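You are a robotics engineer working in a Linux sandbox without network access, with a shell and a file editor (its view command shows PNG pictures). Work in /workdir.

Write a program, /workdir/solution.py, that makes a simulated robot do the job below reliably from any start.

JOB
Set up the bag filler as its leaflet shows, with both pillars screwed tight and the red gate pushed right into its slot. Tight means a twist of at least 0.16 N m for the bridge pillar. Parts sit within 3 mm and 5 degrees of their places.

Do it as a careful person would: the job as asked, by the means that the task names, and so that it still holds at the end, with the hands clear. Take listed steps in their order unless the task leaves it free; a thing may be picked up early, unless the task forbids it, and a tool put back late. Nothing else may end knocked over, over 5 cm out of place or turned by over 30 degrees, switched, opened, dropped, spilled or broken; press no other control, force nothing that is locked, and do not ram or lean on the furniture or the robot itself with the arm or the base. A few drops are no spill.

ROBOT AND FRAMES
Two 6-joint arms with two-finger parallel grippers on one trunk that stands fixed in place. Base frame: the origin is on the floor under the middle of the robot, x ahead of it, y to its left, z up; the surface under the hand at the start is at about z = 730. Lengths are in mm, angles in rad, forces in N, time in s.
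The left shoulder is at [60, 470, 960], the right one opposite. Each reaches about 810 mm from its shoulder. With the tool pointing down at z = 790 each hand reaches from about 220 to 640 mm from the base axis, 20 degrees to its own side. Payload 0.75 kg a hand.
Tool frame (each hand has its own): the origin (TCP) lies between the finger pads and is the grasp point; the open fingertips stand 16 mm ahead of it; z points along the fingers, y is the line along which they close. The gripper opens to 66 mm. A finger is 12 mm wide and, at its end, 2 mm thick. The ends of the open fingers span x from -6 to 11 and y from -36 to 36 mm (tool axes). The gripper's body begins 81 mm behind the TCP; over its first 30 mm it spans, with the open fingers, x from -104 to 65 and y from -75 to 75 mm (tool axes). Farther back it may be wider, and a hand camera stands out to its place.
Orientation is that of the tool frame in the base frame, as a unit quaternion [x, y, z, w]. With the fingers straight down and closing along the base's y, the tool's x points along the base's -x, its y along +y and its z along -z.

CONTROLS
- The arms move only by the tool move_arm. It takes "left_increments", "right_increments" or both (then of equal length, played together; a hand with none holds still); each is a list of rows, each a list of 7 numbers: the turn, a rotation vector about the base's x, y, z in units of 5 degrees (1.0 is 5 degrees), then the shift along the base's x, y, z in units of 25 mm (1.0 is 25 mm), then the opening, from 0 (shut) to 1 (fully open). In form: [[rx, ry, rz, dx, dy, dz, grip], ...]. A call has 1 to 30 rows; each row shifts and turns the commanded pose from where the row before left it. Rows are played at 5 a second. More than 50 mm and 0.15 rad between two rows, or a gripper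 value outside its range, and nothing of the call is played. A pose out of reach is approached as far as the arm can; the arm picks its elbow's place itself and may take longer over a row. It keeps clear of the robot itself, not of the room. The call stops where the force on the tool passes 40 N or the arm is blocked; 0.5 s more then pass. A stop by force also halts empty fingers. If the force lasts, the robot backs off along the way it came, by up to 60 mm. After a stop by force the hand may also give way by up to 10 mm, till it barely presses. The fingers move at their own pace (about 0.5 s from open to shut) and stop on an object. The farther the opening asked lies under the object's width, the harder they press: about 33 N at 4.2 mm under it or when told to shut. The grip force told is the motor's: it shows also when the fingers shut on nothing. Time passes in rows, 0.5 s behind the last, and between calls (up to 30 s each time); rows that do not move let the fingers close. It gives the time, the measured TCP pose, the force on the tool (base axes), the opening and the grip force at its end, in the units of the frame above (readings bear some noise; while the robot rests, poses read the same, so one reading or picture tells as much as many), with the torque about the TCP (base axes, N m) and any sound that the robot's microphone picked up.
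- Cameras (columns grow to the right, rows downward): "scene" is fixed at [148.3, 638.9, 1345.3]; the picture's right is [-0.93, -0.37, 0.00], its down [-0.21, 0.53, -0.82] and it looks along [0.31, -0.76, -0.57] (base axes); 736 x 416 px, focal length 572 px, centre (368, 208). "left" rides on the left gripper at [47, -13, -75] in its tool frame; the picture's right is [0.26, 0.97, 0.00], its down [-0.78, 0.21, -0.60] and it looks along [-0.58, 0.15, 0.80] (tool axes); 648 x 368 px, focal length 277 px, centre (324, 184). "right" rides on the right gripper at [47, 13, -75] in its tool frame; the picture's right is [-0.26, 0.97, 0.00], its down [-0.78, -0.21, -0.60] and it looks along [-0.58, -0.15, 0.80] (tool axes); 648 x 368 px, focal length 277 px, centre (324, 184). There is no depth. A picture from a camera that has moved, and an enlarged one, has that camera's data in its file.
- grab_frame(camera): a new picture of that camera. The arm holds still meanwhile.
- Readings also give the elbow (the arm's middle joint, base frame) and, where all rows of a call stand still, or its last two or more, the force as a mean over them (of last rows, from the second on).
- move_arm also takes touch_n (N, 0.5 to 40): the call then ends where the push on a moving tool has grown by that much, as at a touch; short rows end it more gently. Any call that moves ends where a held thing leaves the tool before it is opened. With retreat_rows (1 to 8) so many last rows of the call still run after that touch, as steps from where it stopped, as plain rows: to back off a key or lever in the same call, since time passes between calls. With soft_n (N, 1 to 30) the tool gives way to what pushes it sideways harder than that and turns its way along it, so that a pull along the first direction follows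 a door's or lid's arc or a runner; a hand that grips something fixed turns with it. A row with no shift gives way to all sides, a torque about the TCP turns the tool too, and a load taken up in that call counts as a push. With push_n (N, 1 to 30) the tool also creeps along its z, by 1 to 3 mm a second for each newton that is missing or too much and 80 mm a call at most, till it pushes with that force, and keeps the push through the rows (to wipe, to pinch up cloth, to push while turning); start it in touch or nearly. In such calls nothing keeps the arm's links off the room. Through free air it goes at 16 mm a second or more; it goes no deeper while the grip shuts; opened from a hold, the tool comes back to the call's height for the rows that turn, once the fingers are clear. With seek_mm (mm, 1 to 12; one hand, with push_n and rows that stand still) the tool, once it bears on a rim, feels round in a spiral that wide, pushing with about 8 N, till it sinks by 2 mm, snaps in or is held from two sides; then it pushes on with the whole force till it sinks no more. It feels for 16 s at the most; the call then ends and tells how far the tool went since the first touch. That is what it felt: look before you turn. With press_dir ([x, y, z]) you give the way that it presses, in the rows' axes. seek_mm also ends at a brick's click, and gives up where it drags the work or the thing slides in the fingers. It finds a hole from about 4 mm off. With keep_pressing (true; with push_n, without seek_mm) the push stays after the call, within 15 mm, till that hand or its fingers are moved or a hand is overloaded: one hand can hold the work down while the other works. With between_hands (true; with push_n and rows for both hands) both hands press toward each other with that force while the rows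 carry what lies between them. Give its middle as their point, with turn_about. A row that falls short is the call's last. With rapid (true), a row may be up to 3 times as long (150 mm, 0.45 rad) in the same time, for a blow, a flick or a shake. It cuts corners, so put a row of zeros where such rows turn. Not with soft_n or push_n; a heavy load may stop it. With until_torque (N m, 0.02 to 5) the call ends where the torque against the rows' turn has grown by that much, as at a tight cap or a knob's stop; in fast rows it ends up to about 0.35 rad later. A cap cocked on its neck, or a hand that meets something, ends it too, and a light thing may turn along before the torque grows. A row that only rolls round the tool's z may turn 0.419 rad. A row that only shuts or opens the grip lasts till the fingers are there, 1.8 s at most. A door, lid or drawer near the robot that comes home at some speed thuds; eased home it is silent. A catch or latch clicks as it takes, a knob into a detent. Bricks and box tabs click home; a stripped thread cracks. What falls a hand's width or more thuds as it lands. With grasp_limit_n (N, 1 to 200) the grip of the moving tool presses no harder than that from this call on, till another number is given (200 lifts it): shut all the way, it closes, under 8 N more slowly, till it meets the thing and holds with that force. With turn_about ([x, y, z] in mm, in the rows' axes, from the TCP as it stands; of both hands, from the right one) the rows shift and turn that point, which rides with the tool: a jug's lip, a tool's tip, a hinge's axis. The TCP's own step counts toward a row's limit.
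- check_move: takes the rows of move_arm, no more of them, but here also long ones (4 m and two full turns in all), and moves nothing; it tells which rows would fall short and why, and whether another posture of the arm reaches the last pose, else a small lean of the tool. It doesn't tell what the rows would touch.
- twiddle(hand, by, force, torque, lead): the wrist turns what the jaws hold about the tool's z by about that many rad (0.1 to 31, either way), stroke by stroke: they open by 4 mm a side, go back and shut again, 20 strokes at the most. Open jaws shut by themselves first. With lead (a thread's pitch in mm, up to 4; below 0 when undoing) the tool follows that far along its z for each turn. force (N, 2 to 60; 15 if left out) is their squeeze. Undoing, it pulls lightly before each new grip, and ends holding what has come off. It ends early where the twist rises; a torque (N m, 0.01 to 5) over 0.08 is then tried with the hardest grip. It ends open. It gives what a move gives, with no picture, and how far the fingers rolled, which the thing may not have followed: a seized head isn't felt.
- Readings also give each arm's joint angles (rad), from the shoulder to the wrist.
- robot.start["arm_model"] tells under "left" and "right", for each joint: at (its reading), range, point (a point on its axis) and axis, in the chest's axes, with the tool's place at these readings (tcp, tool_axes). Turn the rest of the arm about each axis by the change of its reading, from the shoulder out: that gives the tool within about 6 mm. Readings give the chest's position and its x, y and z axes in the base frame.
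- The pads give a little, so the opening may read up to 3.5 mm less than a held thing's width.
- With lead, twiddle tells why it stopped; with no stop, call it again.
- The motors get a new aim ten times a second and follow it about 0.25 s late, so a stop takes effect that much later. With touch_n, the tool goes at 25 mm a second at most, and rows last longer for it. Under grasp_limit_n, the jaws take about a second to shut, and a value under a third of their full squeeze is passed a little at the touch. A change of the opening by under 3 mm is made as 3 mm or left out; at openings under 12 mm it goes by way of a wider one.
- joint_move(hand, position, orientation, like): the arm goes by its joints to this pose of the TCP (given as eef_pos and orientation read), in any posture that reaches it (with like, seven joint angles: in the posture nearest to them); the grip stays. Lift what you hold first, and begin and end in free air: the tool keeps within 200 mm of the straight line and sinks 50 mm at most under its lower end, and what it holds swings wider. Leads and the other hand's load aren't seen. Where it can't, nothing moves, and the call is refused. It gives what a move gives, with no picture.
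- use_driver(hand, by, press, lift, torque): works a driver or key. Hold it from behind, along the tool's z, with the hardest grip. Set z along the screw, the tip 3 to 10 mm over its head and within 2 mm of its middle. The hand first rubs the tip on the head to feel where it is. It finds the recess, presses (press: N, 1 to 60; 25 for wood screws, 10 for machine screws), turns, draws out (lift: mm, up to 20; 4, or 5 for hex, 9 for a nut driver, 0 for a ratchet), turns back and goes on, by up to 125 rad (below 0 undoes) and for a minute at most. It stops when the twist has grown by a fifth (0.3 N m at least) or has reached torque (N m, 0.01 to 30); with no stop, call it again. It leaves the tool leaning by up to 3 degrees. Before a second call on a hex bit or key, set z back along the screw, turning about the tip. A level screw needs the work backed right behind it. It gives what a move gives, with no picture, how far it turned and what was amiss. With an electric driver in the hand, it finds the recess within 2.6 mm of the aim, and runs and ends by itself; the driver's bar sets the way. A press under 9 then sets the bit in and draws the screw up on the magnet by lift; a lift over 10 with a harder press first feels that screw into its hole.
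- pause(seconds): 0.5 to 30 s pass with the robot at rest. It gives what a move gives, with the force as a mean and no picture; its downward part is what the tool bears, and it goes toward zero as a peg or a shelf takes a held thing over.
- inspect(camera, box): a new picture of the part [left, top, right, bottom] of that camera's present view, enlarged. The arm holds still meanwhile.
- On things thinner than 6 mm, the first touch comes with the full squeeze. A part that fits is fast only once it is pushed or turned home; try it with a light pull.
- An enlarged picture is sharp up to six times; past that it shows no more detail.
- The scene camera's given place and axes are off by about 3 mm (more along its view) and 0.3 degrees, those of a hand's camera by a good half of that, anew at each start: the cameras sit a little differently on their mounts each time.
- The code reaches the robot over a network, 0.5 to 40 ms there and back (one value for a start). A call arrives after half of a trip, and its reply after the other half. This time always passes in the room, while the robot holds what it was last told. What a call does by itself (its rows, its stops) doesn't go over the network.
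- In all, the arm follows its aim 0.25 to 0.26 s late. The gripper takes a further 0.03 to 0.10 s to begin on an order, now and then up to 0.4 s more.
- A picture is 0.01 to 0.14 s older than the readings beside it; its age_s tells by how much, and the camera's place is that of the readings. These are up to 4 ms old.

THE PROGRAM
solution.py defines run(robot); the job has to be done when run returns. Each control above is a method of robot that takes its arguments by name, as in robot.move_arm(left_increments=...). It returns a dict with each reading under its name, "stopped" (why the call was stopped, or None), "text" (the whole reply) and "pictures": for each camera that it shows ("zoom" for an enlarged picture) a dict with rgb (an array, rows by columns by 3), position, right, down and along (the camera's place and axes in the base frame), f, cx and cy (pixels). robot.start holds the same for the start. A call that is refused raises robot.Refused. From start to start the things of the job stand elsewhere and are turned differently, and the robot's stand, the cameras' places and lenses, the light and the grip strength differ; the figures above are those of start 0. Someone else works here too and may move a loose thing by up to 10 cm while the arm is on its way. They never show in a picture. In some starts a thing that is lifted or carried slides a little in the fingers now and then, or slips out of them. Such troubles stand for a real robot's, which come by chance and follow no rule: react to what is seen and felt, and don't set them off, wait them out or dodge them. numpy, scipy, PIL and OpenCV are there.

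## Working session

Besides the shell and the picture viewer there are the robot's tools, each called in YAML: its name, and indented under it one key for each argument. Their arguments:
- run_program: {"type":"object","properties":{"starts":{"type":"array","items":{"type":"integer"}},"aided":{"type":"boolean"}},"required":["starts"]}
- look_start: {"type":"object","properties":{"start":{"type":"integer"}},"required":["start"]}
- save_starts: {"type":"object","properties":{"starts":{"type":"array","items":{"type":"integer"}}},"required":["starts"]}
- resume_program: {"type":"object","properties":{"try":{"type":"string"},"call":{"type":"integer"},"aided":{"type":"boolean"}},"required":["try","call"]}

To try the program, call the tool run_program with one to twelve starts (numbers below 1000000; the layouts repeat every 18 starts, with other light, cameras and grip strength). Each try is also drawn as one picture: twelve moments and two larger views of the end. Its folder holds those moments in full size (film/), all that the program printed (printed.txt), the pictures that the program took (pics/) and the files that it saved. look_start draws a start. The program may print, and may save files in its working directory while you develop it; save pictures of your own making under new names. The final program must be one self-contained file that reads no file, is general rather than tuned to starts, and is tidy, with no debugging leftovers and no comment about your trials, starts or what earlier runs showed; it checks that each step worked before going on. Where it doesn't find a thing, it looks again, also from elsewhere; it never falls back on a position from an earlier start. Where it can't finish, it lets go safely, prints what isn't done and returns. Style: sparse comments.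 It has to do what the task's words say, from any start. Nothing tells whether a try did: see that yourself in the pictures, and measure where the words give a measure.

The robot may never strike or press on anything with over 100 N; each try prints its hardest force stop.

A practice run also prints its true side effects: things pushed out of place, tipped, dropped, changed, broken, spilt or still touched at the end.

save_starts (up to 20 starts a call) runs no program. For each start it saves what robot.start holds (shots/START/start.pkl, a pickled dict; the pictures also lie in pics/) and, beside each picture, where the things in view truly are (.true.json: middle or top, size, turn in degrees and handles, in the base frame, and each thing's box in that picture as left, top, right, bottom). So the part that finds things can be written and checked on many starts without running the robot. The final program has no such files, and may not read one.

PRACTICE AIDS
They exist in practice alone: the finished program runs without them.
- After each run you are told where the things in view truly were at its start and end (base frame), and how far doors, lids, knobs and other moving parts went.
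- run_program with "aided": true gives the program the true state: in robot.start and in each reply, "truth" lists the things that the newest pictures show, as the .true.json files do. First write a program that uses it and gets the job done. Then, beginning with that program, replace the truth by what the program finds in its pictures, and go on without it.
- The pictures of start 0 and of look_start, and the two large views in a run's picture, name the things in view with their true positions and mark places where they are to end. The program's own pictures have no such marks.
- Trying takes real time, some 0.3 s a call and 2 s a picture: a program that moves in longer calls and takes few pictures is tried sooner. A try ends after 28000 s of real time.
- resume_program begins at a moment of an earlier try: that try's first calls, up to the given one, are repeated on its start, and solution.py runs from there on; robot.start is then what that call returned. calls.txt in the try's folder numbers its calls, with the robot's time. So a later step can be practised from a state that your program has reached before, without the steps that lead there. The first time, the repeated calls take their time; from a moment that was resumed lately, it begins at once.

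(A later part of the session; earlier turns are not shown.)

run_program:
  starts: [105,106,107,108,109,110,111,112,113,114,115,116]

```text
start 105: the program ran to its end; ended at 951 s after 763 calls; force stops 0; side effects: none; picture: runs/074_start105/film.png
truly, at the start (base frame, mm): catch cup middle [413.0, -93.0, 758.0], turned -105.0 degrees; hopper bridge middle [325.0, -22.0, 758.0], turned 87.0 degrees; slide gate middle [405.0, 128.0, 763.0], turned -90.0 degrees; button hopper middle [540.0, -290.0, 782.0], turned -90.0 degrees; hopper cover middle [333.0, -304.0, 754.0], turned 166.0 degrees; bridge pillar middle [550.0, 115.0, 788.0], turned -90.0 degrees; bridge pillar middle [550.0, 55.0, 788.0], turned -90.0 degrees; filler board middle [450.0, -100.0, 744.0], turned -90.0 degrees; filler base middle [510.0, -100.0, 753.0], turned -90.0 degrees; bag filler leaflet middle [752.0, -209.0, 863.0], turned -88.0 degrees
truly, at the end (base frame, mm): catch cup middle [511.0, -99.0, 774.0], turned -108.0 degrees; hopper bridge middle [506.0, -100.0, 840.0], turned -89.0 degrees; slide gate middle [492.0, -100.0, 854.0], turned -89.0 degrees; button hopper middle [511.0, -100.0, 882.0], turned -44.0 degrees; hopper cover middle [511.0, -101.0, 925.0], turned -133.0 degrees; bridge pillar middle [512.0, -168.0, 805.0], turned -119.0 degrees; bridge pillar middle [509.0, -32.0, 805.0], turned -100.0 degrees; filler board middle [450.0, -100.0, 744.0], turned -90.0 degrees
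The bag filler is set up.

start 106: the program ran to its end; ended at 867 s after 687 calls; force stops 0; side effects: none; picture: runs/074_start106/film.png
truly, at the start (base frame, mm): catch cup middle [420.0, 3.0, 758.0], turned -90.0 degrees; hopper bridge middle [373.0, -129.0, 760.0], turned 62.0 degrees; slide gate middle [406.0, 78.0, 763.0], turned -90.0 degrees; button hopper middle [540.0, -340.0, 782.0], turned -90.0 degrees; hopper cover middle [329.0, -283.0, 754.0], turned 90.0 degrees; bridge pillar middle [550.0, 65.0, 788.0], turned -90.0 degrees; bridge pillar middle [550.0, 5.0, 788.0], turned -90.0 degrees; filler board middle [450.0, -150.0, 744.0], turned -90.0 degrees; filler base middle [510.0, -150.0, 753.0], turned -90.0 degrees; bag filler leaflet middle [739.0, -247.0, 863.0], turned -91.0 degrees
truly, at the end (base frame, mm): catch cup middle [512.0, -148.0, 774.0], turned -118.0 degrees; hopper bridge middle [507.0, -148.0, 840.0], turned -91.0 degrees; slide gate middle [493.0, -148.0, 854.0], turned -91.0 degrees; button hopper middle [511.0, -149.0, 882.0], turned -34.0 degrees; hopper cover middle [512.0, -148.0, 925.0], turned 42.0 degrees; bridge pillar middle [512.0, -81.0, 805.0], turned -130.0 degrees; bridge pillar middle [511.0, -217.0, 805.0], turned -78.0 degrees; filler board middle [452.0, -149.0, 744.0], turned -90.0 degrees; filler base middle [511.0, -149.0, 753.0], turned -91.0 degrees
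The bag filler is set up.

start 107: the program ran to its end; ended at 880 s after 691 calls; force stops 0; side effects: none; picture: runs/074_start107/film.png
truly, at the start (base frame, mm): catch cup middle [370.0, 53.0, 758.0], turned -90.0 degrees; hopper bridge middle [320.0, -100.0, 760.0], turned -90.0 degrees; slide gate middle [355.0, 128.0, 763.0], turned -90.0 degrees; button hopper middle [490.0, -290.0, 782.0], turned -90.0 degrees; hopper cover middle [322.0, -298.0, 754.0], turned 116.0 degrees; bridge pillar middle [500.0, 115.0, 788.0], turned -90.0 degrees; bridge pillar middle [500.0, 55.0, 788.0], turned -90.0 degrees; filler board middle [400.0, -100.0, 744.0], turned -90.0 degrees; filler base middle [460.0, -100.0, 753.0], turned -90.0 degrees; bag filler leaflet middle [711.0, -184.0, 863.0], turned -99.0 degrees
truly, at the end (base frame, mm): catch cup middle [460.0, -99.0, 774.0], turned -131.0 degrees; hopper bridge middle [455.0, -99.0, 840.0], turned -90.0 degrees; slide gate middle [441.0, -99.0, 854.0], turned -91.0 degrees; button hopper middle [461.0, -99.0, 882.0], turned -102.0 degrees; hopper cover middle [461.0, -99.0, 925.0], turned 152.0 degrees; bridge pillar middle [460.0, -32.0, 805.0], turned -101.0 degrees; bridge pillar middle [460.0, -168.0, 805.0], turned -140.0 degrees; filler board middle [400.0, -100.0, 744.0], turned -90.0 degrees; filler base middle [460.0, -100.0, 753.0], turned -90.0 degrees
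The bag filler is set up.

start 108: the program ran to its end; ended at 918 s after 763 calls; force stops 0; side effects: none; picture: runs/074_start108/film.png
truly, at the start (base frame, mm): catch cup middle [342.0, 103.0, 758.0], turned 18.0 degrees; hopper bridge middle [320.0, -50.0, 760.0], turned -90.0 degrees; slide gate middle [356.0, 178.0, 763.0], turned -90.0 degrees; button hopper middle [490.0, -240.0, 782.0], turned -90.0 degrees; hopper cover middle [329.0, -230.0, 754.0], turned -117.0 degrees; bridge pillar middle [500.0, 165.0, 788.0], turned -90.0 degrees; bridge pillar middle [500.0, 105.0, 788.0], turned -90.0 degrees; filler board middle [400.0, -50.0, 744.0], turned -90.0 degrees; filler base middle [460.0, -50.0, 753.0], turned -90.0 degrees; bag filler leaflet middle [686.0, -122.0, 863.0], turned -89.0 degrees
truly, at the end (base frame, mm): catch cup middle [459.0, -49.0, 774.0], turned -34.0 degrees; hopper bridge middle [455.0, -49.0, 840.0], turned -91.0 degrees; slide gate middle [441.0, -49.0, 854.0], turned -91.0 degrees; button hopper middle [461.0, -50.0, 882.0], turned -43.0 degrees; hopper cover middle [461.0, -50.0, 925.0], turned -69.0 degrees; bridge pillar middle [459.0, -118.0, 805.0], turned -160.0 degrees; bridge pillar middle [460.0, 18.0, 805.0], turned -102.0 degrees
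The bag filler is set up.

start 109: the program ran to its end; ended at 983 s after 823 calls; force stops 0; side effects: none; picture: runs/074_start109/film.png
truly, at the start (base frame, mm): catch cup middle [401.0, 70.0, 758.0], turned -46.0 degrees; hopper bridge middle [362.0, -74.0, 759.0], turned -4.0 degrees; slide gate middle [406.0, 178.0, 763.0], turned -90.0 degrees; button hopper middle [540.0, -240.0, 782.0], turned -90.0 degrees; hopper cover middle [358.0, -227.0, 754.0], turned 60.0 degrees; bridge pillar middle [550.0, 165.0, 788.0], turned -90.0 degrees; bridge pillar middle [550.0, 105.0, 788.0], turned -90.0 degrees; filler board middle [450.0, -50.0, 744.0], turned -90.0 degrees; filler base middle [510.0, -50.0, 753.0], turned -90.0 degrees
truly, at the end (base frame, mm): catch cup middle [508.0, -49.0, 774.0], turned -84.0 degrees; hopper bridge middle [504.0, -49.0, 840.0], turned -91.0 degrees; slide gate middle [489.0, -48.0, 854.0], turned -91.0 degrees; button hopper middle [509.0, -48.0, 882.0], turned -58.0 degrees; hopper cover middle [508.0, -48.0, 925.0], turned 119.0 degrees; bridge pillar middle [507.0, -117.0, 805.0], turned -151.0 degrees; bridge pillar middle [509.0, 19.0, 805.0], turned -117.0 degrees
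The bag filler is set up.

start 110: the program ran to its end; ended at 848 s after 656 calls; force stops 0; side effects: none; picture: runs/074_start110/film.png
truly, at the start (base frame, mm): catch cup middle [370.0, 53.0, 758.0], turned -90.0 degrees; hopper bridge middle [297.0, 6.0, 758.0], turned -94.0 degrees; slide gate middle [356.0, 128.0, 763.0], turned -90.0 degrees; button hopper middle [490.0, -290.0, 782.0], turned -90.0 degrees; hopper cover middle [283.0, -206.0, 754.0], turned -161.0 degrees; bridge pillar middle [500.0, 115.0, 788.0], turned -90.0 degrees; bridge pillar middle [500.0, 55.0, 788.0], turned -90.0 degrees; filler board middle [400.0, -100.0, 744.0], turned -90.0 degrees; filler base middle [460.0, -100.0, 753.0], turned -90.0 degrees; bag filler leaflet middle [695.0, -14.0, 863.0], turned -93.0 degrees
truly, at the end (base frame, mm): catch cup middle [460.0, -100.0, 774.0], turned -130.0 degrees; hopper bridge middle [456.0, -100.0, 840.0], turned -90.0 degrees; slide gate middle [442.0, -99.0, 854.0], turned -90.0 degrees; button hopper middle [461.0, -99.0, 882.0], turned -98.0 degrees; hopper cover middle [461.0, -99.0, 925.0], turned -137.0 degrees; bridge pillar middle [461.0, -32.0, 805.0], turned -94.0 degrees; bridge pillar middle [460.0, -168.0, 805.0], turned -66.0 degrees; filler board middle [400.0, -100.0, 744.0], turned -90.0 degrees; filler base middle [460.0, -100.0, 753.0], turned -90.0 degrees
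The bag filler is set up.

start 111: the program ran to its end; ended at 856 s after 641 calls; force stops 0; side effects: none; picture: runs/074_start111/film.png
truly, at the start (base frame, mm): catch cup middle [370.0, 153.0, 758.0], turned -90.0 degrees; hopper bridge middle [320.0, 0.0, 760.0], turned -90.0 degrees; slide gate middle [356.0, 228.0, 763.0], turned -90.0 degrees; button hopper middle [490.0, -190.0, 782.0], turned -90.0 degrees; hopper cover middle [350.0, -190.0, 754.0], turned -90.0 degrees; bridge pillar middle [500.0, 215.0, 788.0], turned -90.0 degrees; bridge pillar middle [500.0, 155.0, 788.0], turned -90.0 degrees; filler board middle [400.0, 0.0, 744.0], turned -90.0 degrees; filler base middle [460.0, 0.0, 753.0], turned -90.0 degrees; bag filler leaflet middle [696.0, 85.0, 863.0], turned -85.0 degrees
truly, at the end (base frame, mm): catch cup middle [461.0, 0.0, 774.0], turned -111.0 degrees; hopper bridge middle [456.0, 0.0, 840.0], turned -90.0 degrees; slide gate middle [442.0, 0.0, 854.0], turned -90.0 degrees; button hopper middle [462.0, 1.0, 882.0], turned -53.0 degrees; hopper cover middle [461.0, 0.0, 925.0], turned -42.0 degrees; bridge pillar middle [460.0, 69.0, 805.0], turned -116.0 degrees; bridge pillar middle [461.0, -67.0, 805.0], turned -152.0 degrees
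The bag filler is set up.

start 112: the program ran to its end; ended at 1034 s after 871 calls; force stops 0; side effects: none; picture: runs/074_start112/film.png
truly, at the start (base frame, mm): catch cup middle [420.0, 153.0, 758.0], turned -90.0 degrees; hopper bridge middle [370.0, 0.0, 760.0], turned -90.0 degrees; slide gate middle [406.0, 228.0, 763.0], turned -90.0 degrees; button hopper middle [540.0, -190.0, 782.0], turned -90.0 degrees; hopper cover middle [379.0, -180.0, 754.0], turned 103.0 degrees; bridge pillar middle [550.0, 215.0, 788.0], turned -90.0 degrees; bridge pillar middle [550.0, 155.0, 788.0], turned -90.0 degrees; filler board middle [450.0, 0.0, 744.0], turned -90.0 degrees; filler base middle [510.0, 0.0, 753.0], turned -90.0 degrees
truly, at the end (base frame, mm): catch cup middle [512.0, -2.0, 774.0], turned -156.0 degrees; hopper bridge middle [507.0, -1.0, 840.0], turned -90.0 degrees; slide gate middle [493.0, -1.0, 854.0], turned -90.0 degrees; button hopper middle [512.0, 0.0, 882.0], turned -54.0 degrees; hopper cover middle [512.0, -1.0, 925.0], turned -160.0 degrees; bridge pillar middle [511.0, 67.0, 805.0], turned -114.0 degrees; bridge pillar middle [512.0, -69.0, 805.0], turned -162.0 degrees
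The bag filler is set up.

start 113: the program ran to its end; ended at 999 s after 847 calls; force stops 0; side effects: none; picture: runs/074_start113/film.png
truly, at the start (base frame, mm): catch cup middle [420.0, 103.0, 758.0], turned -90.0 degrees; hopper bridge middle [370.0, -50.0, 760.0], turned -90.0 degrees; slide gate middle [405.0, 178.0, 763.0], turned -90.0 degrees; button hopper middle [540.0, -240.0, 782.0], turned -90.0 degrees; hopper cover middle [330.0, -206.0, 754.0], turned -163.0 degrees; bridge pillar middle [550.0, 165.0, 788.0], turned -90.0 degrees; bridge pillar middle [550.0, 105.0, 788.0], turned -90.0 degrees; filler board middle [450.0, -50.0, 744.0], turned -90.0 degrees; filler base middle [510.0, -50.0, 753.0], turned -90.0 degrees
truly, at the end (base frame, mm): catch cup middle [508.0, -47.0, 774.0], turned -133.0 degrees; hopper bridge middle [503.0, -48.0, 840.0], turned -89.0 degrees; slide gate middle [489.0, -48.0, 854.0], turned -89.0 degrees; button hopper middle [508.0, -48.0, 882.0], turned -52.0 degrees; hopper cover middle [509.0, -48.0, 925.0], turned -89.0 degrees; bridge pillar middle [510.0, -116.0, 805.0], turned -152.0 degrees; bridge pillar middle [506.0, 20.0, 805.0], turned -100.0 degrees
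The bag filler is set up.

start 114: the program ran to its end; ended at 2015 s after 904 calls; force stops 0; side effects: none; picture: runs/074_start114/film.png
truly, at the start (base frame, mm): catch cup middle [478.0, 44.0, 758.0], turned -121.0 degrees; hopper bridge middle [370.0, -100.0, 760.0], turned -90.0 degrees; slide gate middle [406.0, 128.0, 763.0], turned -90.0 degrees; button hopper middle [540.0, -290.0, 782.0], turned -90.0 degrees; hopper cover middle [400.0, -273.0, 754.0], turned 113.0 degrees; bridge pillar middle [550.0, 115.0, 788.0], turned -90.0 degrees; bridge pillar middle [550.0, 55.0, 788.0], turned -90.0 degrees; filler board middle [450.0, -100.0, 744.0], turned -90.0 degrees; filler base middle [510.0, -100.0, 753.0], turned -90.0 degrees; bag filler leaflet middle [751.0, -40.0, 863.0], turned -93.0 degrees
truly, at the end (base frame, mm): catch cup middle [478.0, 44.0, 758.0], turned -121.0 degrees; hopper bridge middle [370.0, -100.0, 760.0], turned -90.0 degrees; slide gate middle [405.0, 128.0, 763.0], turned -90.0 degrees; button hopper middle [540.0, -290.0, 782.0], turned -90.0 degrees; hopper cover middle [400.0, -273.0, 754.0], turned 113.0 degrees; bridge pillar middle [607.0, 97.0, 753.0], turned -137.0 degrees; bridge pillar middle [507.0, -169.0, 805.0], turned 147.0 degrees; filler board middle [450.0, -100.0, 744.0], turned -90.0 degrees
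Not done: the left pillar, the cup, the bridge, the gate, the hopper, the cover (not found: pillar).

start 115: the program ran to its end; ended at 703 s after 527 calls; force stops 0; side effects: none; picture: runs/074_start115/film.png
truly, at the start (base frame, mm): catch cup middle [422.0, -5.0, 758.0], turned -90.0 degrees; hopper bridge middle [320.0, -150.0, 760.0], turned -90.0 degrees; slide gate middle [356.0, 78.0, 763.0], turned -90.0 degrees; button hopper middle [490.0, -340.0, 782.0], turned -90.0 degrees; hopper cover middle [337.0, -355.0, 754.0], turned -49.0 degrees; bridge pillar middle [500.0, 65.0, 788.0], turned -90.0 degrees; bridge pillar middle [500.0, 5.0, 788.0], turned -90.0 degrees; filler base middle [460.0, -150.0, 753.0], turned -90.0 degrees; filler board middle [400.0, -150.0, 744.0], turned -90.0 degrees; bag filler leaflet middle [700.0, -56.0, 863.0], turned -96.0 degrees
truly, at the end (base frame, mm): catch cup middle [460.0, -149.0, 774.0], turned -129.0 degrees; hopper bridge middle [455.0, -149.0, 840.0], turned -90.0 degrees; slide gate middle [441.0, -149.0, 854.0], turned -90.0 degrees; button hopper middle [460.0, -149.0, 882.0], turned -68.0 degrees; hopper cover middle [460.0, -150.0, 925.0], turned -24.0 degrees; bridge pillar middle [458.0, -82.0, 805.0], turned -126.0 degrees; bridge pillar middle [460.0, -218.0, 805.0], turned -140.0 degrees; filler board middle [400.0, -150.0, 744.0], turned -90.0 degrees; filler base middle [459.0, -150.0, 753.0], turned -90.0 degrees
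The bag filler is set up.

start 116: the program ran to its end; ended at 1078 s after 898 calls; force stops 0; side effects: none; picture: runs/074_start116/film.png
truly, at the start (base frame, mm): catch cup middle [420.0, 103.0, 758.0], turned -90.0 degrees; hopper bridge middle [370.0, -50.0, 760.0], turned -90.0 degrees; slide gate middle [405.0, 178.0, 763.0], turned -90.0 degrees; button hopper middle [540.0, -240.0, 782.0], turned -90.0 degrees; hopper cover middle [345.0, -231.0, 754.0], turned -151.0 degrees; bridge pillar middle [550.0, 165.0, 788.0], turned -90.0 degrees; bridge pillar middle [550.0, 105.0, 788.0], turned -90.0 degrees; filler board middle [450.0, -50.0, 744.0], turned -90.0 degrees; filler base middle [510.0, -50.0, 753.0], turned -90.0 degrees; bag filler leaflet middle [733.0, -125.0, 863.0], turned -93.0 degrees
truly, at the end (base frame, mm): catch cup middle [510.0, -49.0, 774.0], turned -142.0 degrees; hopper bridge middle [506.0, -49.0, 840.0], turned -90.0 degrees; slide gate middle [491.0, -49.0, 854.0], turned -90.0 degrees; button hopper middle [510.0, -48.0, 882.0], turned -56.0 degrees; hopper cover middle [509.0, -49.0, 925.0], turned -80.0 degrees; bridge pillar middle [510.0, -117.0, 805.0], turned -139.0 degrees; bridge pillar middle [510.0, 19.0, 805.0], turned -102.0 degrees
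The bag filler is set up.
```

```bash
cd /workdir && cmp solution.py tmp/final_v4.py && echo same; ls runs/074_start114 | head; cat runs/074_start114/printed.txt | head -20; wc -l runs/074_start114/calls.txt; head -5 runs/074_start114/calls.txt | cut -c1-250; for d in runs/074_*; do echo $d $(grep -ci "left the tool" $d/calls.txt) $(grep -ci "thud" $d/calls.txt); done
```

```text
same
calls.txt
film
film.png
pics
printed.txt
solution.py
Not done: the left pillar, the cup, the bridge, the gate, the hopper, the cover (not found: pillar).
904 runs/074_start114/calls.txt
1 0.8 s move_arm
2 4.3 s move_arm
3 5.1 s joint_move
4 5.9 s move_arm
5 9.4 s move_arm
runs/074_start105 0 0
runs/074_start106 0 0
runs/074_start107 0 0
runs/074_start108 0 0
runs/074_start109 0 0
runs/074_start110 0 0
runs/074_start111 0 0
runs/074_start112 0 0
runs/074_start113 0 0
runs/074_start114 0 0
runs/074_start115 0 0
runs/074_start116 0 0
```

View /workdir/runs/074_start114/film.png

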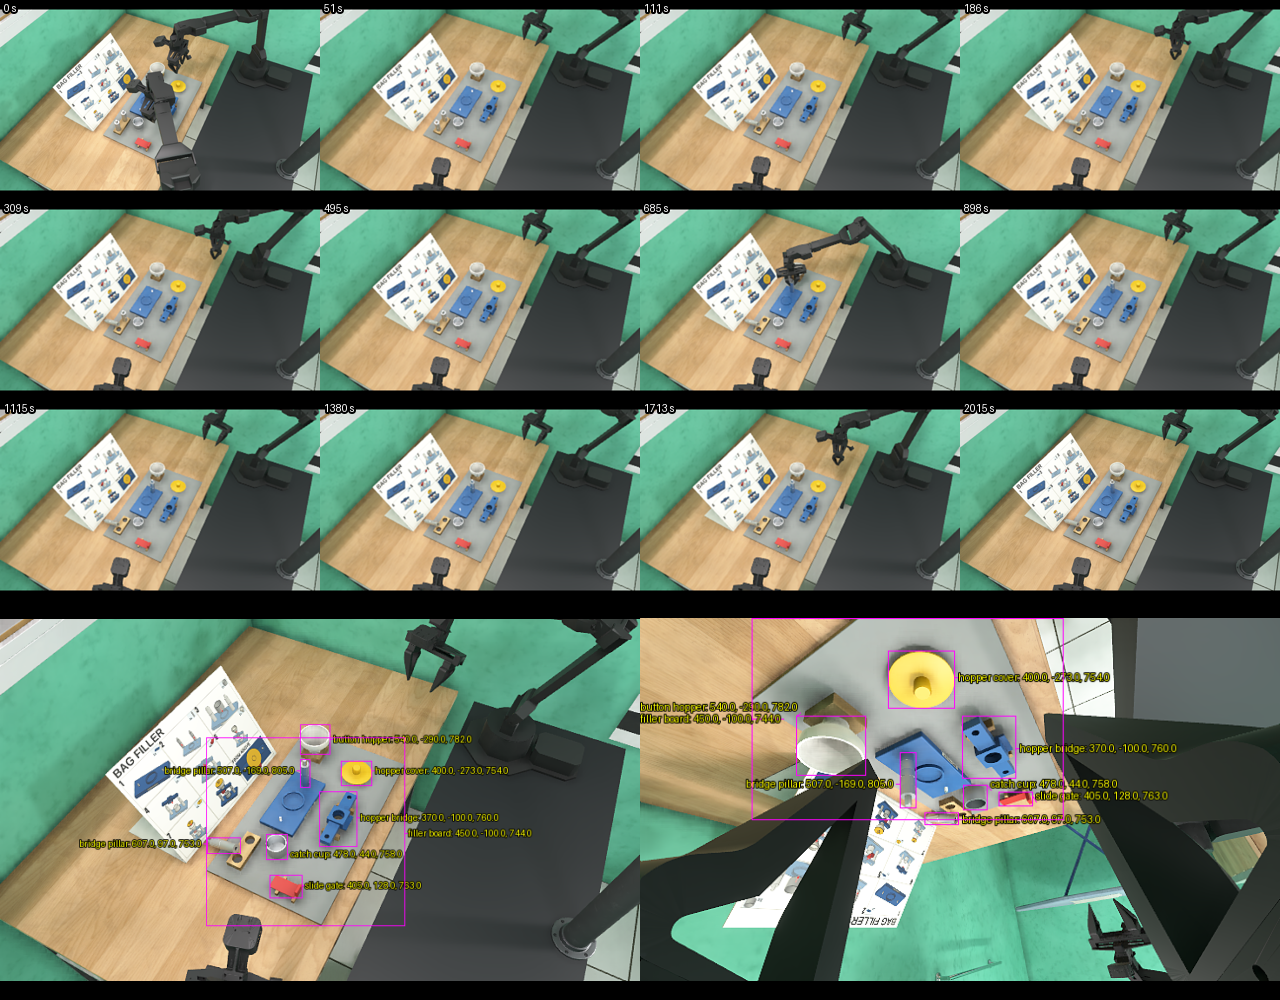

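```bash
cd /workdir && cat job.py
```

```text
from plan import *
from contextlib import suppress

BASE_ON_BOARD = pose((60, 0, 0))
HOLDERS = dict(pillar=[(100, 155, 0), (100, 215, 0)], hopper=[(90, -190, 8)], gate=[(-44, 228, 12)])
# Each part's place on the base, how deep it goes into what takes it, and from what height it may be let go.
SEATS = dict(cup=((0, 0, BASE_TOP), 7, 3.5), bridge=((0, 0, 82), 17, 3.5), hopper=((0, 0, 108), 12, 3.5), cover=((0, 0, 171), 7, 3))
NOSE, HANDLE, MOUTH, SLOT_DEPTH = np.array([36.4, 0, 0]), np.array(GRIPS["gate"][0].point), np.array([-23.0, 0, 21]), 41.0
LIP, SPAN = grid((-31, -20, 20.7), (-26, 20, 20.7), 4), grid((-11, -56, 31), (11, 56, 31), 5)
LANDING, DIP, ENTRY = -7.0, .15, (-2, -1.3, -.6, .1, .8, 1.6, 2.6, 4, 5.5, 7, 9, 11, 13, 15)
PITCH, THREAD = 1.25, 5.4
SEATED, TIGHT = .15, .36
OFFSETS = [(0, 0), (0, 0), (.7, 0), (-.7, 0), (0, .7), (0, -.7)]
COARSE, FINE = (14, 9, 6, 4, 2.5), (6, 4, 2.5)
SURVEY = ([(-130, 190), (0, 190), (-110, 60), (-110, -60), (-130, -190), (0, -190)]
          + [(x, y) for y in (-260, -130, 0, 130, 260) for x in (-190, -60, 70)])


class Job:
    def __init__(self, robot):
        self.robot = robot
        self.arms = [Arm(robot, side) for side in ("left", "right")]
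        self.board, self.base, self.cup, self.bridge, self.gate, self.hopper, self.cover, *self.pillars = (
            Thing(name, SHAPES[name]) for name in ("board", "base", "cup", "bridge", "gate", "hopper", "cover", "pillar", "pillar"))
        self.parts = [self.bridge, self.cover, self.gate, self.hopper, self.cup, *self.pillars]
        self.mounted, self.walls, self.stages = {}, [], []
        self.busy, self.blind, self.hold_seen = self.arms[0], 0, False

    @property
    def parked(self):
        return self.arms[self.busy is self.arms[0]]

    def things(self, but=None):
        return [t for t in [self.board, self.base, *self.parts] if t.T is not None and t is not but]

    def obstacles(self, but=None):
        return self.things(but) + self.walls

    def loose(self):
        return [part for part in self.things(self.busy.held) if part in self.parts and part not in self.mounted]

    def lose(self, part, why):
        part.last, part.T = part.T, None
        self.mounted.pop(part, None)
        return Trouble("the %s %s" % (part.name, why))

    def home(self, arm):
        """Out of the other hand's way, with the camera on the board."""
        return pose((300, arm.sign * 410, 1010), aim(-arm.sign * 1.3, .45))

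    def check(self, arm, reply):
        if reply["stopped"]:
            raise Trouble("the %s arm was stopped: %s" % (arm.side, reply["stopped"]))

    def travel(self, arm, goal):
        if self.busy is not arm:
            self.travel(self.busy, self.home(self.busy))
        self.busy = arm
        route, leg = plan_route(arm, goal, self.obstacles(arm.held)), 6 if arm.held else 30
        for k in range(0, len(route), leg):
            qs = route[k:k + leg]
            self.check(arm, arm.run(qs))
            if arm.slipped:
                raise Trouble("the %s slipped" % arm.held.name)
            if np.linalg.norm(gap(arm.told, arm.forward(qs[-1]))[:3]) > 25:
                raise Trouble("the %s arm is held back" % arm.side)
        if arm.calls > 12:
            with suppress(self.robot.Refused):
                arm.sync()

    def wake(self):
        for arm in self.arms:
            arm.go(raised(arm.pose, max(1000 - arm.pose[2, 3], 0)))
            arm.go(self.home(arm), 30)
            arm.sync()

    # Seeing

    def board_views(self):
        if self.board.T is None:
            pic = Picture(self.robot.start["pictures"]["scene"])
            yield pic, pic.told
        self.travel(self.busy, self.home(self.busy))
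        pic = Picture(self.robot.grab_frame(camera="scene")["pictures"]["scene"])
        yield pic, pic.told
        for x, y in ((400, 120), (400, -120), (320, 200), (320, -200), (460, 250), (460, -250)):
            arm = self.arms[int(y < 0)]
            self.travel(arm, in_reach(arm, pose((x, y, 1010), aim(-arm.sign * .4, 0))))
            pic = arm.picture()
            yield pic, arm.pose @ arm.mount

    def find_board(self):
        for pic, told in self.board_views():
            best = .6, None
            for T in likely_places([(pic, told)], self.base, BOARD_TOP, [], 2):
                base = Thing("base", self.base.shape, T)
                fit_thing([(pic, told)], base, [], (8, 8, .1, 1e-3, 1e-3, .08))
                pair = [base, Thing("board", self.board.shape, base.T @ inv(BASE_ON_BOARD))]
                cam, _, share, count = fit_camera([pic], told, pair, pair, (12, 9) + FINE, (15, .04))
                if share > best[0] and count > 150:
                    turn = rot(EZ * gap(told, cam)[5])
                    at = told[:3, 3] + turn @ (base.T[:3, 3] - cam[:3, 3])
                    best = share, flat(at[0], at[1], BOARD_TOP, yaw_of(turn @ base.T[:3, :3]))
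            if best[1] is not None:
                self.move_base(best[1])
                self.board.T, self.blind = best[1] @ inv(BASE_ON_BOARD), 0
                table = Thing("table", [Box(None, (-900, -900, -90), (900, 900, -9))], self.board.T)
                leaflet = Thing("leaflet", [Box(None, (0, -600, -50), (300, 600, 320))], self.board.T @ pose((168, 0, 0), rot(EY * .42)))
                self.walls = [table, leaflet]
                return
        raise Trouble("the board was not found")

    def move_base(self, T):
        self.base.T = T
        for part, seat in self.mounted.items():
            part.T = T @ seat

    def look(self, arm, shaken=False):
        """Takes a picture, and learns from it where the hand, its load and the base are."""
        pic = arm.picture()
        if arm.held:
            arm.held.T = arm.pose @ arm.hold
            if arm.slipped or arm.held is not self.gate or self.gate_depth() < 27:
                self.see_hold(arm, pic)
        things, guess = self.things(), arm.pose @ arm.mount
        anchors = [self.board] if shaken else [self.board, self.base, *self.mounted]
        for wide in (len(arm.sights) < 2, True):
            cam = slide_to_fit(pic, guess, anchors, things, 40 if not arm.sights else 16) if wide else guess
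            cam, H, share, count = fit_camera([pic], cam, anchors, things, COARSE if wide else FINE,
                                              (15, .05) if wide else (4, .015), guess)
            if share > .55 and count > 20:
                true, M = cam @ inv(arm.mount), np.eye(6)
                M[:3, 3:] = np.cross(np.eye(3), cam[:3, 3] - true[:3, 3]).T
                arm.learn(true, M.T @ H @ M)
                self.blind = 0
                break
        else:
            self.blind += share < .4 and count > 60 * share
        if self.blind > 2:
            raise Trouble("the board is not where it was")
        view = pic, arm.pose @ arm.mount
        if arm.held:
            arm.held.T = arm.pose @ arm.hold
        self.follow_base(view, shaken)
        return view

    def follow_base(self, view, shaken):
        """The base slides easily. A large shift has to fit clearly better than a small one."""
        before = best = self.base.T
        riders, needed, enough = [part for part in self.mounted if part not in self.pillars], .55, 30
        for mm in (.5, 4, 9):
            share, count = fit_thing([view], self.base, self.things(), (mm, mm, 1e-3, 1e-6, 1e-6, mm / 100), riders=riders)
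            if share > needed and count >= enough:
                best = self.base.T
            self.move_base(before)
            needed, enough = max(needed, share + .15, .65 if shaken else .76), 30 if shaken else 65
            if share > .7 or count <= 60 * share:
                break
        self.move_base(best)

    def side_views(self, part):
        """An enlarged view of a part through the parked hand's camera, if that shows it."""
        arm, hand = self.parked, self.busy
        if arm.grip < 1 or not arm.sights or arm.nearness(arm.q, arm.epoch).max() < 2.9:
            arm.set_grip(FULL_OPEN)
            self.look(arm)
        cam = arm.pose @ arm.mount
        at = apply(inv(cam), (part.T[:3, 3] + self.base.T[:3, 3] + EZ * 100) / 2)
        half = np.array([120, 68]) * arm.lens.f / at[2]
        corners = arm.lens.project(at) + [-half, half]
        if (corners < 0).any() or (corners > arm.lens.size).any():
            return []
        pic = arm.picture(corners.astype(int).ravel().tolist())
        mask_fingers(pic, inv(hand.pose) @ cam, hand.width)
        cam, _, share, count = fit_camera([pic], cam, [self.base, *self.mounted], self.things(), COARSE, (2, .006))
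        return [(pic, cam)] * int(share > .5 and count > 40)

    def see_hold(self, arm, pic):
        """Finds how the held part lies in the fingers; it may have slid or swung down between them."""
        if arm.width > EMPTY:
            others = [Thing(t.name, t.shape, inv(arm.pose) @ t.T) for t in self.mounted]
            down, fits, views = -arm.pose[2, :3], [(0, arm.hold)], [(pic, arm.mount)]
            guesses = [(0, 0, 1), (0, 0, 3), (9, 0, 2), (18, 0, 2), (27, 0, 2)] + [(35, 0, 2)] * arm.slipped
            if arm.held is self.gate:
                views += [(side, inv(arm.pose) @ cam) for side, cam in self.side_views(self.gate)]
                guesses[3:] = [(0, swing, 3) for swing in (-.28, .28, .55, .8)]
            skew = .03 if arm.gripped < 10 else .004
            for slid, swing, wide in guesses:
                part = Thing(arm.held.name, arm.held.shape, pose(PAD + down * slid, rot(arm.hold[:3, 1] * swing)) @ pose(-PAD) @ arm.hold)
                share, count = fit_thing(views, part, others, (2 * wide, .5, 2 * wide, skew, .04 * wide, skew), apply(inv(arm.hold), PAD))
                doubt = 0 if arm.slipped else 15 * bool(slid or swing) + 3 * (wide > 1)
                if not arm.slipped or part.distance(PAD + np.outer((-.5, .5), EY * arm.width)).min() > -4:
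                    fits.append((count * (2 - 1 / max(share, .1)) * (count > 27) - doubt, part.T))
            score, hold = max(fits, key=lambda fit: fit[0])
            if score > 0 or not arm.slipped:
                arm.hold, arm.gripped, self.hold_seen = hold, arm.width, score > 0
                arm.held.T = arm.pose @ hold
                return
        part, arm.held = arm.held, None
        part.T = arm.pose @ arm.hold
        raise self.lose(part, "has left the hand")

    def blueness(self, views, P):
        """How blue the pictures are at these points of the bridge, or nan if they don't show them."""
        P, blue = apply(self.bridge.T, P + EZ * .5), []
        for pic, cam in views:
            uv = pic.project(apply(inv(cam), P))
            seen = (uv > 3).all(1) & (uv < pic.size - 4).all(1) & (pic.sample(pic.blocked, uv[None])[0] == 0)
            for thing in self.things():
                for solid in thing.shape:
                    seen &= ~solid.hides(apply(inv(thing.T), P), apply(inv(thing.T), cam[:3, 3]), -.1)
            rgb = pic.sample(pic.soft, uv[None])[0][seen]
            blue += list(rgb @ TINTS[BLUE] / (rgb.mean(1) + 20))
        return np.median(blue) if len(blue) > 12 else np.nan

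    def lip_misplaced(self, views):
        """Whether the bridge's lip is on the other side than it was taken to be."""
        sides = np.array([self.blueness(views, LIP * [side, 1, 1]) for side in (1, -1)])
        here, there = np.nan_to_num(np.clip(sides / np.maximum(self.blueness(views, SPAN), .15), 0, 1), nan=.5)
        return there > here + .25

    def fit_resting(self, views, part, mm, askew=False):
        if askew or tip_of(part.T) > .1:
            spread, about = np.repeat([mm, mm / 55], 3), EZ * LEVELS[part.name] / 2
        else:
            lean = .03 if part is self.bridge else 1e-4
            spread, about = (mm, mm, min(mm, 3), lean, lean, mm / 70), EZ * LEVELS[part.name]
        for again in (False, True):
            found = fit_thing(views, part, self.things(), spread, about)
            if again or part is not self.bridge or not self.lip_misplaced(views):
                return found
            part.T = part.T @ flat(0, 0, 0, np.pi)

    def guesses(self, views, part):
        """Poses near which a part may be, each with whether it would be askew there, as after a fall."""
        others = self.obstacles(part)
        upright = [self.board.T @ pose(p) for p in HOLDERS.get(part.name, [])] + [part.last] * (part.last is not None)
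        if part is self.gate and self.bridge in self.mounted:
            upright += [self.gate_at(depth) for depth in (10, 20, 30, 40)]
        upright += likely_places(views, part, BOARD_TOP, others, 4)
        yield from ((T, False) for T in upright)
        if part.last is not None:
            yield from ((T, True) for T in upright)
        if part.last is not None and part is self.hopper:
            middle = EZ * LEVELS[part.name] / 2
            for T in likely_places(views, part, BOARD_TOP, others, 12, lying=True):
                if np.linalg.norm(T[:2, 3] - part.last[:2, 3]) < 260:
                    yield from ((T @ pose(middle, rot(EY * tip)) @ pose(-middle), True) for tip in (0, .33, -.5))

    def spot(self, views, part):
        """Searches the pictures for a part on or by the board."""
        others, best = self.things(), (.55, None)
        for part.T, askew in self.guesses(views, part):
            if askew and best[0] > .68:
                break
            share, count = self.fit_resting(views, part, 8 if askew else 6, askew)
            if askew and share > .3:
                share, count = self.fit_resting(views, part, 4, askew)
            clear = (clearance(apply(part.T, [EZ * LEVELS[part.name]]), others[1:]) > 5
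                     and clearance(part.T[None, :3, 3], self.walls[1:]) > 0)
            if (clear or part is self.gate and self.gate_depth() > 4) and count > 25 + 30 * askew and share - .2 * askew > best[0]:
                best = share - .2 * askew, part.T
        part.T = best[1]

    def survey(self):
        """Looks over the board, from more and more places, till every part is found."""
        missing = [part for part in self.parts if part.T is None]
        places, views = [apply(self.board.T, (x, y, 250)) for x, y in SURVEY], []
        if len(missing) == 1 and missing[0].last is not None:
            places.sort(key=lambda at: np.linalg.norm((at - missing[0].last[:3, 3])[:2]))
        for at in places if missing else []:
            arm = self.arms[int(at[1] < 0)]
            self.travel(arm, in_reach(arm, pose(at, aim(-arm.sign * .25, 0))))
            if arm.grip < 1 and not arm.held:
                arm.set_grip(FULL_OPEN)
            views.append(self.look(arm))
            if len(views) % 3 == 0 and len(views) > len(missing) / 2:
                for part in missing:
                    self.spot(views, part)
                missing = [part for part in missing if part.T is None]
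                if not missing:
                    break
        if missing:
            raise Trouble("not found: " + ", ".join(part.name for part in missing))
< truncated lines 285-420 >
...T):
        part = arm.held
        self.put(arm, inv(self.base.T) @ T, 12 * (part.name in ("hopper", "pillar")), 3.5)
        self.release(arm)
        part.T = T
        self.watch(arm, part, 4)

    def set_aside(self, arm):
        """Stands the held part on the nearest free spot that the hand can get to."""
        part, things = arm.held, self.obstacles(arm.held)
        for spot in sorted(free_spots(part, self.board, things), key=lambda T: np.linalg.norm(T[:2, 3] - part.T[:2, 3])):
            T = best_turn(arm, spot, part, self.stages[0].grip, inv(arm.hold), things, 8)[1]
            if T is not None:
                return self.set_down(arm, T)
        self.set_down(arm, self.stages[0].pick)

    def bring(self, part, seat):
        """Gets a part into a hand that can take it to its seat; gives that arm."""
        if self.busy.held and strain(self.busy, self.stages[0].place @ inv(self.busy.hold)) > strain(
                self.busy, self.stages[0].place @ self.stages[0].tool) + 2:
            self.set_aside(self.busy)
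        for last_leg in (False, True):
            if not self.busy.held:
                end, things = self.base.T @ seat, self.obstacles(part)
                direct = last_leg and plan_stage(self.arms, part, part.T, end, things, 24)
                stages = [direct] if direct else plan_move(self.arms, part, end, self.board, things)[1]
                if not stages:
                    break
                self.grasp(part, stages)
                self.lift(self.busy)
            if len(self.stages) == 1:
                return self.busy
            self.set_down(self.busy, self.stages[0].place)
        raise Trouble("no arm can carry the %s to its place" % part.name)

    # The leaflet's steps

    def prepare(self):
        self.find_board()
        self.survey()

    def mount(self, part, place, depth, enough):
        if not self.sits(part, pose(place)):
            arm = self.bring(part, pose(place))
            seat = flat(*place, yaw_of(inv(self.base.T) @ self.stages[0].place) if part.round else 0)
            self.put(arm, seat, depth, enough)
            self.release(arm)
            self.confirm(arm, part, seat)
        self.mounted[part] = inv(self.base.T) @ part.T

    def gate_depth(self):
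        """How far the gate is in the slot, judged by its handle, or -inf if it is elsewhere."""
        x, y, z = apply(inv(self.gate_at(0)) @ self.gate.T, HANDLE) - HANDLE
        return x if self.bridge in self.mounted and abs(y) < 16 and -14 < z < 16 and -12 < x < 50 else -np.inf

    def gate_at(self, depth):
        return self.bridge.T @ pose(MOUTH - NOSE + EX * depth)

    def gate_hand(self, arm, depth, lift=0.0):
        """The hand's pose along the gate's way in. The nose comes down on the lip; the corner away from the arm
        goes in first and is led against its wall, which brings the other corner in line."""
        side = np.interp(depth, (-2, 1.6, 2.6, 6), (3.7, -5, -5, 0)) * arm.sign
        yaw = np.interp(depth, (3.4, 5, 8, 12, 15), (.135, .11, .07, .035, .015)) * arm.sign
        roll = np.interp(depth, (-2, 1.6, 12), (.012, -.007, 0)) * arm.sign
        dip = np.interp(depth, (LANDING, -5, 2, 8, 15), (DIP, .12, .09, .055, .025))
        gate = self.bridge.T @ pose(MOUTH + [depth, side, lift], rot(EZ * yaw) @ rot(EY * dip) @ rot(EX * roll)) @ pose(-NOSE)
        # The hand keeps its pitch; the gate pivots in the fingers, which holds the nose down.
        return gate @ inv(arm.hold) @ pose(PAD, rot(arm.hold[:3, 1] * (DIP - dip))) @ pose(-PAD)

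    def enter_slot(self, arm):
        def above(lift):
            return self.gate_hand(arm, LANDING - lift / 4, lift)

        self.travel(arm, self.gate_hand(arm, -20, 28))
        self.look(arm)
        self.check(arm, arm.go(above(13), 5))
        arm.set_grip(0, grasp_limit_n=17)
        self.look(arm)
        if not self.hold_seen:
            raise Trouble("the gate is not seen in the hand")
        arm.settle(above(13), apply(arm.hold, NOSE), 1.2, .012, 4)
        self.lower(arm, above, 1.2, 0, apply(arm.hold, NOSE), 2)
        depth = LANDING
        for _ in range(8):
            A, B = (self.gate_hand(arm, d) for d in (min(depth, ENTRY[0] - 1.7), min(depth + 1.7, ENTRY[0])))
            self.check(arm, arm.lead(A, B, self.bridge.T, PAD, (0, .5, .6, .4, 0)))
            depth = max(depth, min(depth + 1.7, ENTRY[0]) - arm.miss(B, PAD)[:3] @ self.bridge.T[:3, 0])
            if depth > ENTRY[0] - .3:
                break
        for a, b in zip(ENTRY, ENTRY[1:]):
            steer = 0, .35 * (a > 5), .6, .3, 0
            self.check(arm, arm.lead(self.gate_hand(arm, a), self.gate_hand(arm, b), self.bridge.T, PAD, steer))
        self.look(self.parked, shaken=True)
        self.look(arm)
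        astray = np.abs(apply(inv(self.gate_at(0)) @ self.gate.T, NOSE)[1:]).max() > 7
        if self.gate_depth() < 7 or astray and self.hold_seen:
            self.draw_out(arm)
            raise Trouble("the gate does not go into its slot")

    def draw_out(self, arm):
        depth = max(self.gate_depth(), 0)
        for _ in range(int(depth / 3) + 12):
            if depth < -13:
                break
            miss = arm.miss(self.gate_at(depth) @ inv(arm.hold), PAD)
            back = pose(-self.bridge.T[:3, 0] * 4 + EZ * np.clip(miss[2] + 2, -2, 2)) @ arm.pose
            self.check(arm, arm.step(arm.joints_for(back) - arm.q, learn=False))
            depth -= arm.miss(self.gate_at(depth) @ inv(arm.hold), PAD)[:3] @ self.bridge.T[:3, 0]
        self.gate.T = arm.pose @ arm.hold

    def push_gate(self, arm):
        """Pushes the gate in till it stops. Where it binds, the hand eases off and lines up again, a little higher or lower."""
        def at(depth):
            return raised(self.gate_at(depth), rise) @ inv(arm.hold)

        def reached():
            self.gate.T = arm.pose @ arm.hold
            return apply(inv(self.gate_at(0)) @ self.gate.T, HANDLE)[0] - HANDLE[0]

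        for rise in (0, -1, .7, -2):
            lag = 0.0
            for k in range(28):
                depth = reached()
                if lag > 4.5 or depth > SLOT_DEPTH + 1.5:
                    break
                miss = arm.miss(at(depth), PAD)
                step = 0 if k < 3 and (rise or abs(miss[1]) > 3.5) else 2.5
                may_rise = rise and k < 3 and miss[2] > 1.5
                self.check(arm, arm.lead(at(depth), at(depth + step), self.bridge.T, PAD, (0, .5, .6, .5, .3), may_rise))
                lag = max(.8 * lag + step - (reached() - depth), 0)
            arm.relax()
            self.look(self.parked, shaken=True)
            self.look(arm)
            if reached() > SLOT_DEPTH - 1.7:
                break

    def slide_gate(self):
        seat = self.mounted[self.bridge] @ pose(MOUTH - NOSE + EX * SLOT_DEPTH)
        if not self.sits(self.gate, seat):
            if self.gate_depth() > 3 and not self.busy.held:
                stage = plan_stage(self.arms, self.gate, self.gate.T, self.base.T @ seat, self.obstacles(self.gate), 24)
                if not stage:
                    raise Trouble("no arm reaches the gate")
                self.grasp(self.gate, [stage])
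            else:
                self.enter_slot(self.bring(self.gate, seat @ pose(HANDLE, rot(EY * DIP * 1.3)) @ pose(-HANDLE)))
            arm = self.busy
            self.push_gate(arm)
            self.release(arm)
            self.confirm(arm, self.gate, seat)
        self.mounted[self.gate] = inv(self.base.T) @ self.gate.T

    def set_pillar(self, y):
        place = 0, y, BASE_TOP + THREAD
        on_stud = [p for p in self.pillars if p in self.mounted and abs(self.mounted[p][1, 3] - y) < 9]
        if not on_stud:
            at_hand = [p for p in self.pillars if p is self.busy.held or self.sits(p, pose(place))]
            askew = [p for p in self.pillars if tip_of(p.T) > .1]
            on_stud = at_hand or askew or sorted((p for p in self.pillars if p not in self.mounted), key=lambda p: plan_move(
                self.arms, p, self.base.T @ pose(place), self.board, self.obstacles(p))[0])
            self.mount(on_stud[0], place, STUD_TOP - BASE_TOP - THREAD, 2)
        self.screw(on_stud[0], pose((0, y, BASE_TOP)))

    def screw(self, pillar, stud):
        arm, tool, heading, sweep = plan_strokes(self.arms, self.base.T @ stud, self.obstacles(pillar))

        def hand(turned, press=0.0):
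            return self.base.T @ stud @ flat(0, 0, self.mounted[pillar][2, 3] - BASE_TOP - press, heading - turned) @ tool

        def swing(a, b, press=0.0):
            angles = np.linspace(a, b, int(abs(b - a) / .11) + 2)[1:]
            qs = [arm.joints_for(hand(angle, press)) for angle in angles]
            self.check(arm, arm.play(arm.trace(qs, arm.joints_for(hand(a, press)) if press else None)))

        self.travel(arm, raised(hand(sweep), LIFT))
        arm.set_grip(40)
        self.look(arm)
        arm.settle(raised(hand(sweep), LIFT), PAD, 2, .02, 8)
        self.check(arm, arm.go(hand(sweep), 8))
        self.look(arm)
        swing(sweep, sweep / 2)
        self.look(arm)
        turned, firm_strokes, whole_thread = 0.0, 0, THREAD / PITCH * 2 * np.pi
        while True:
            swing(sweep if turned else sweep / 2, 0)
            height = self.pillar_height(arm, pillar, stud)
            arm.settle(hand(0), PAD, 1, .02, 5)
            if height < .3 or turned > whole_thread:
                # The twist reads roughly, so unless it is clearly enough the pillar gets all that the fingers can give.
                twist = self.tighten(arm, hand, min(sweep, .85))
                firm_strokes += twist > SEATED
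                if twist >= TIGHT or firm_strokes == 3:
                    break
                arm.go(hand(0))
                arm.settle(hand(0), PAD, 1, .02, 5)
            if turned > 1.7 * whole_thread:
                raise Trouble("the pillar does not come tight")
            # A light grip slips on a seated pillar instead of dragging the base round.
            arm.set_grip(0, grasp_limit_n=12)
            if arm.width < 18:
                raise self.lose(pillar, "is no longer on its stud")
            swing(0, sweep, 3)
            arm.relax()
            arm.set_grip(40)
            turned += sweep
        self.check(arm, arm.go(raised(arm.pose, LIFT - 5), 8))
        if self.pillar_height(arm, pillar, stud) > 1.5:
            raise Trouble("the pillar is not screwed right down")
        self.mounted[pillar] = stud

    def pillar_height(self, arm, pillar, stud):
        """How far a pillar still stands over the base."""
        view, height = self.look(arm, shaken=True), self.mounted[pillar][2, 3] - BASE_TOP
        seen = Thing("pillar", pillar.shape, self.base.T @ stud @ pose(EZ * height))
        share, _ = fit_thing([view], seen, self.things(pillar), (.5, .5, 2, .005, .005, .005), (0, 0, 60))
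        if share > .5:
            height = float(np.clip(seen.T[2, 3] - BOARD_TOP - BASE_TOP, 0, THREAD + 1))
        self.mounted[pillar] = stud @ pose(EZ * height)
        return height

    def twist(self, arm):
        return -arm.moment @ arm.pose[:3, 2]

    def tighten(self, arm, hand, most):
        """Turns on in small steps with the full grip; gives the twist that the pillar stood."""
        arm.set_grip(0, grasp_limit_n=200)
        twists, best, turned, last = [0.0], 0.0, 0.0, arm.joints_for(hand(0))
        while best < TIGHT and turned < most - .02:
            turned += .035
            q = arm.joints_for(hand(turned, min(len(twists), 3)))
            self.check(arm, arm.step(q - last, learn=False))
            twists.append(self.twist(arm))
            best, last = max(best, np.mean(twists[-2:])), q
        arm.relax()
        arm.set_grip(40)
        return best

    # Getting over troubles

    def back_off(self, arm):
        """Takes the hand, with what it still holds, out of whatever it is in."""
        arm.relax()
        if arm.held and arm.width > EMPTY:
            arm.held.T = arm.pose @ arm.hold
            if arm.held is self.gate and -6 < self.gate_depth() < 14:
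                self.draw_out(arm)
            if arm.held is self.gate and self.gate_depth() > 4:
                return self.release(arm)
        elif arm.grip == 0:
            arm.set_grip(arm.width + 16)
            if arm.held:
                part, arm.held = arm.held, None
                part.T = arm.pose @ arm.hold
                self.lose(part, "has left the hand")
        arm.go(in_reach(arm, raised(arm.pose, np.clip(1020 - arm.pose[2, 3], 0, LIFT - 10))), 7)

    def recover(self, afresh):
        arm = self.busy
        self.back_off(arm)
        if self.board.T is None:
            return
        if self.blind > 1:
            for part in self.loose():
                part.T = None
            self.find_board()
        if arm.held:
            self.look(arm, shaken=True)
            if afresh:
                self.set_aside(arm)
        self.survey()

    def attempt(self, step, *args, tries=9):
        for k in range(tries):
            try:
                if k:
                    self.recover(afresh=k % 2 == 0)
                return step(*args)
            except (Trouble, self.robot.Refused) as trouble:
                last = trouble
        raise Trouble(last)

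    def finish(self):
        if self.busy.held:
            self.set_aside(self.busy)
        self.travel(self.busy, self.home(self.busy))

    def let_go(self, arm):
        """Lowers what is still held till it rests on something, and opens."""
        if arm.held:
            here = arm.pose
            self.lower(arm, lambda height: raised(here, BOARD_TOP + height - here[2, 3]), 10, np.inf, PAD)
            self.release(arm)

    def give_up(self):
        for action in (lambda: self.back_off(self.busy), self.finish, self.finish, lambda: self.let_go(self.busy), self.finish):
            with suppress(Exception):
                action()

    def steps(self):
        return [("finding the parts", self.prepare),
                ("the right pillar", self.set_pillar, -STUD_Y),
                ("the left pillar", self.set_pillar, STUD_Y),
                ("the cup", self.mount, self.cup, *SEATS["cup"]),
                ("the bridge", self.mount, self.bridge, *SEATS["bridge"]),
                ("the gate", self.slide_gate),
                ("the hopper", self.mount, self.hopper, *SEATS["hopper"]),
                ("the cover", self.mount, self.cover, *SEATS["cover"]),
                ("clearing the hands", self.finish)]


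def run(robot):
    job = Job(robot)
    steps = job.steps()
    try:
        job.attempt(job.wake)
        while steps:
            job.attempt(*steps[0][1:])
            steps.pop(0)
        print("The bag filler is set up.")
    except Exception as trouble:
        print("Not done: %s (%s)." % (", ".join(step[0] for step in steps[:-1] or steps), trouble))
        job.give_up()
```

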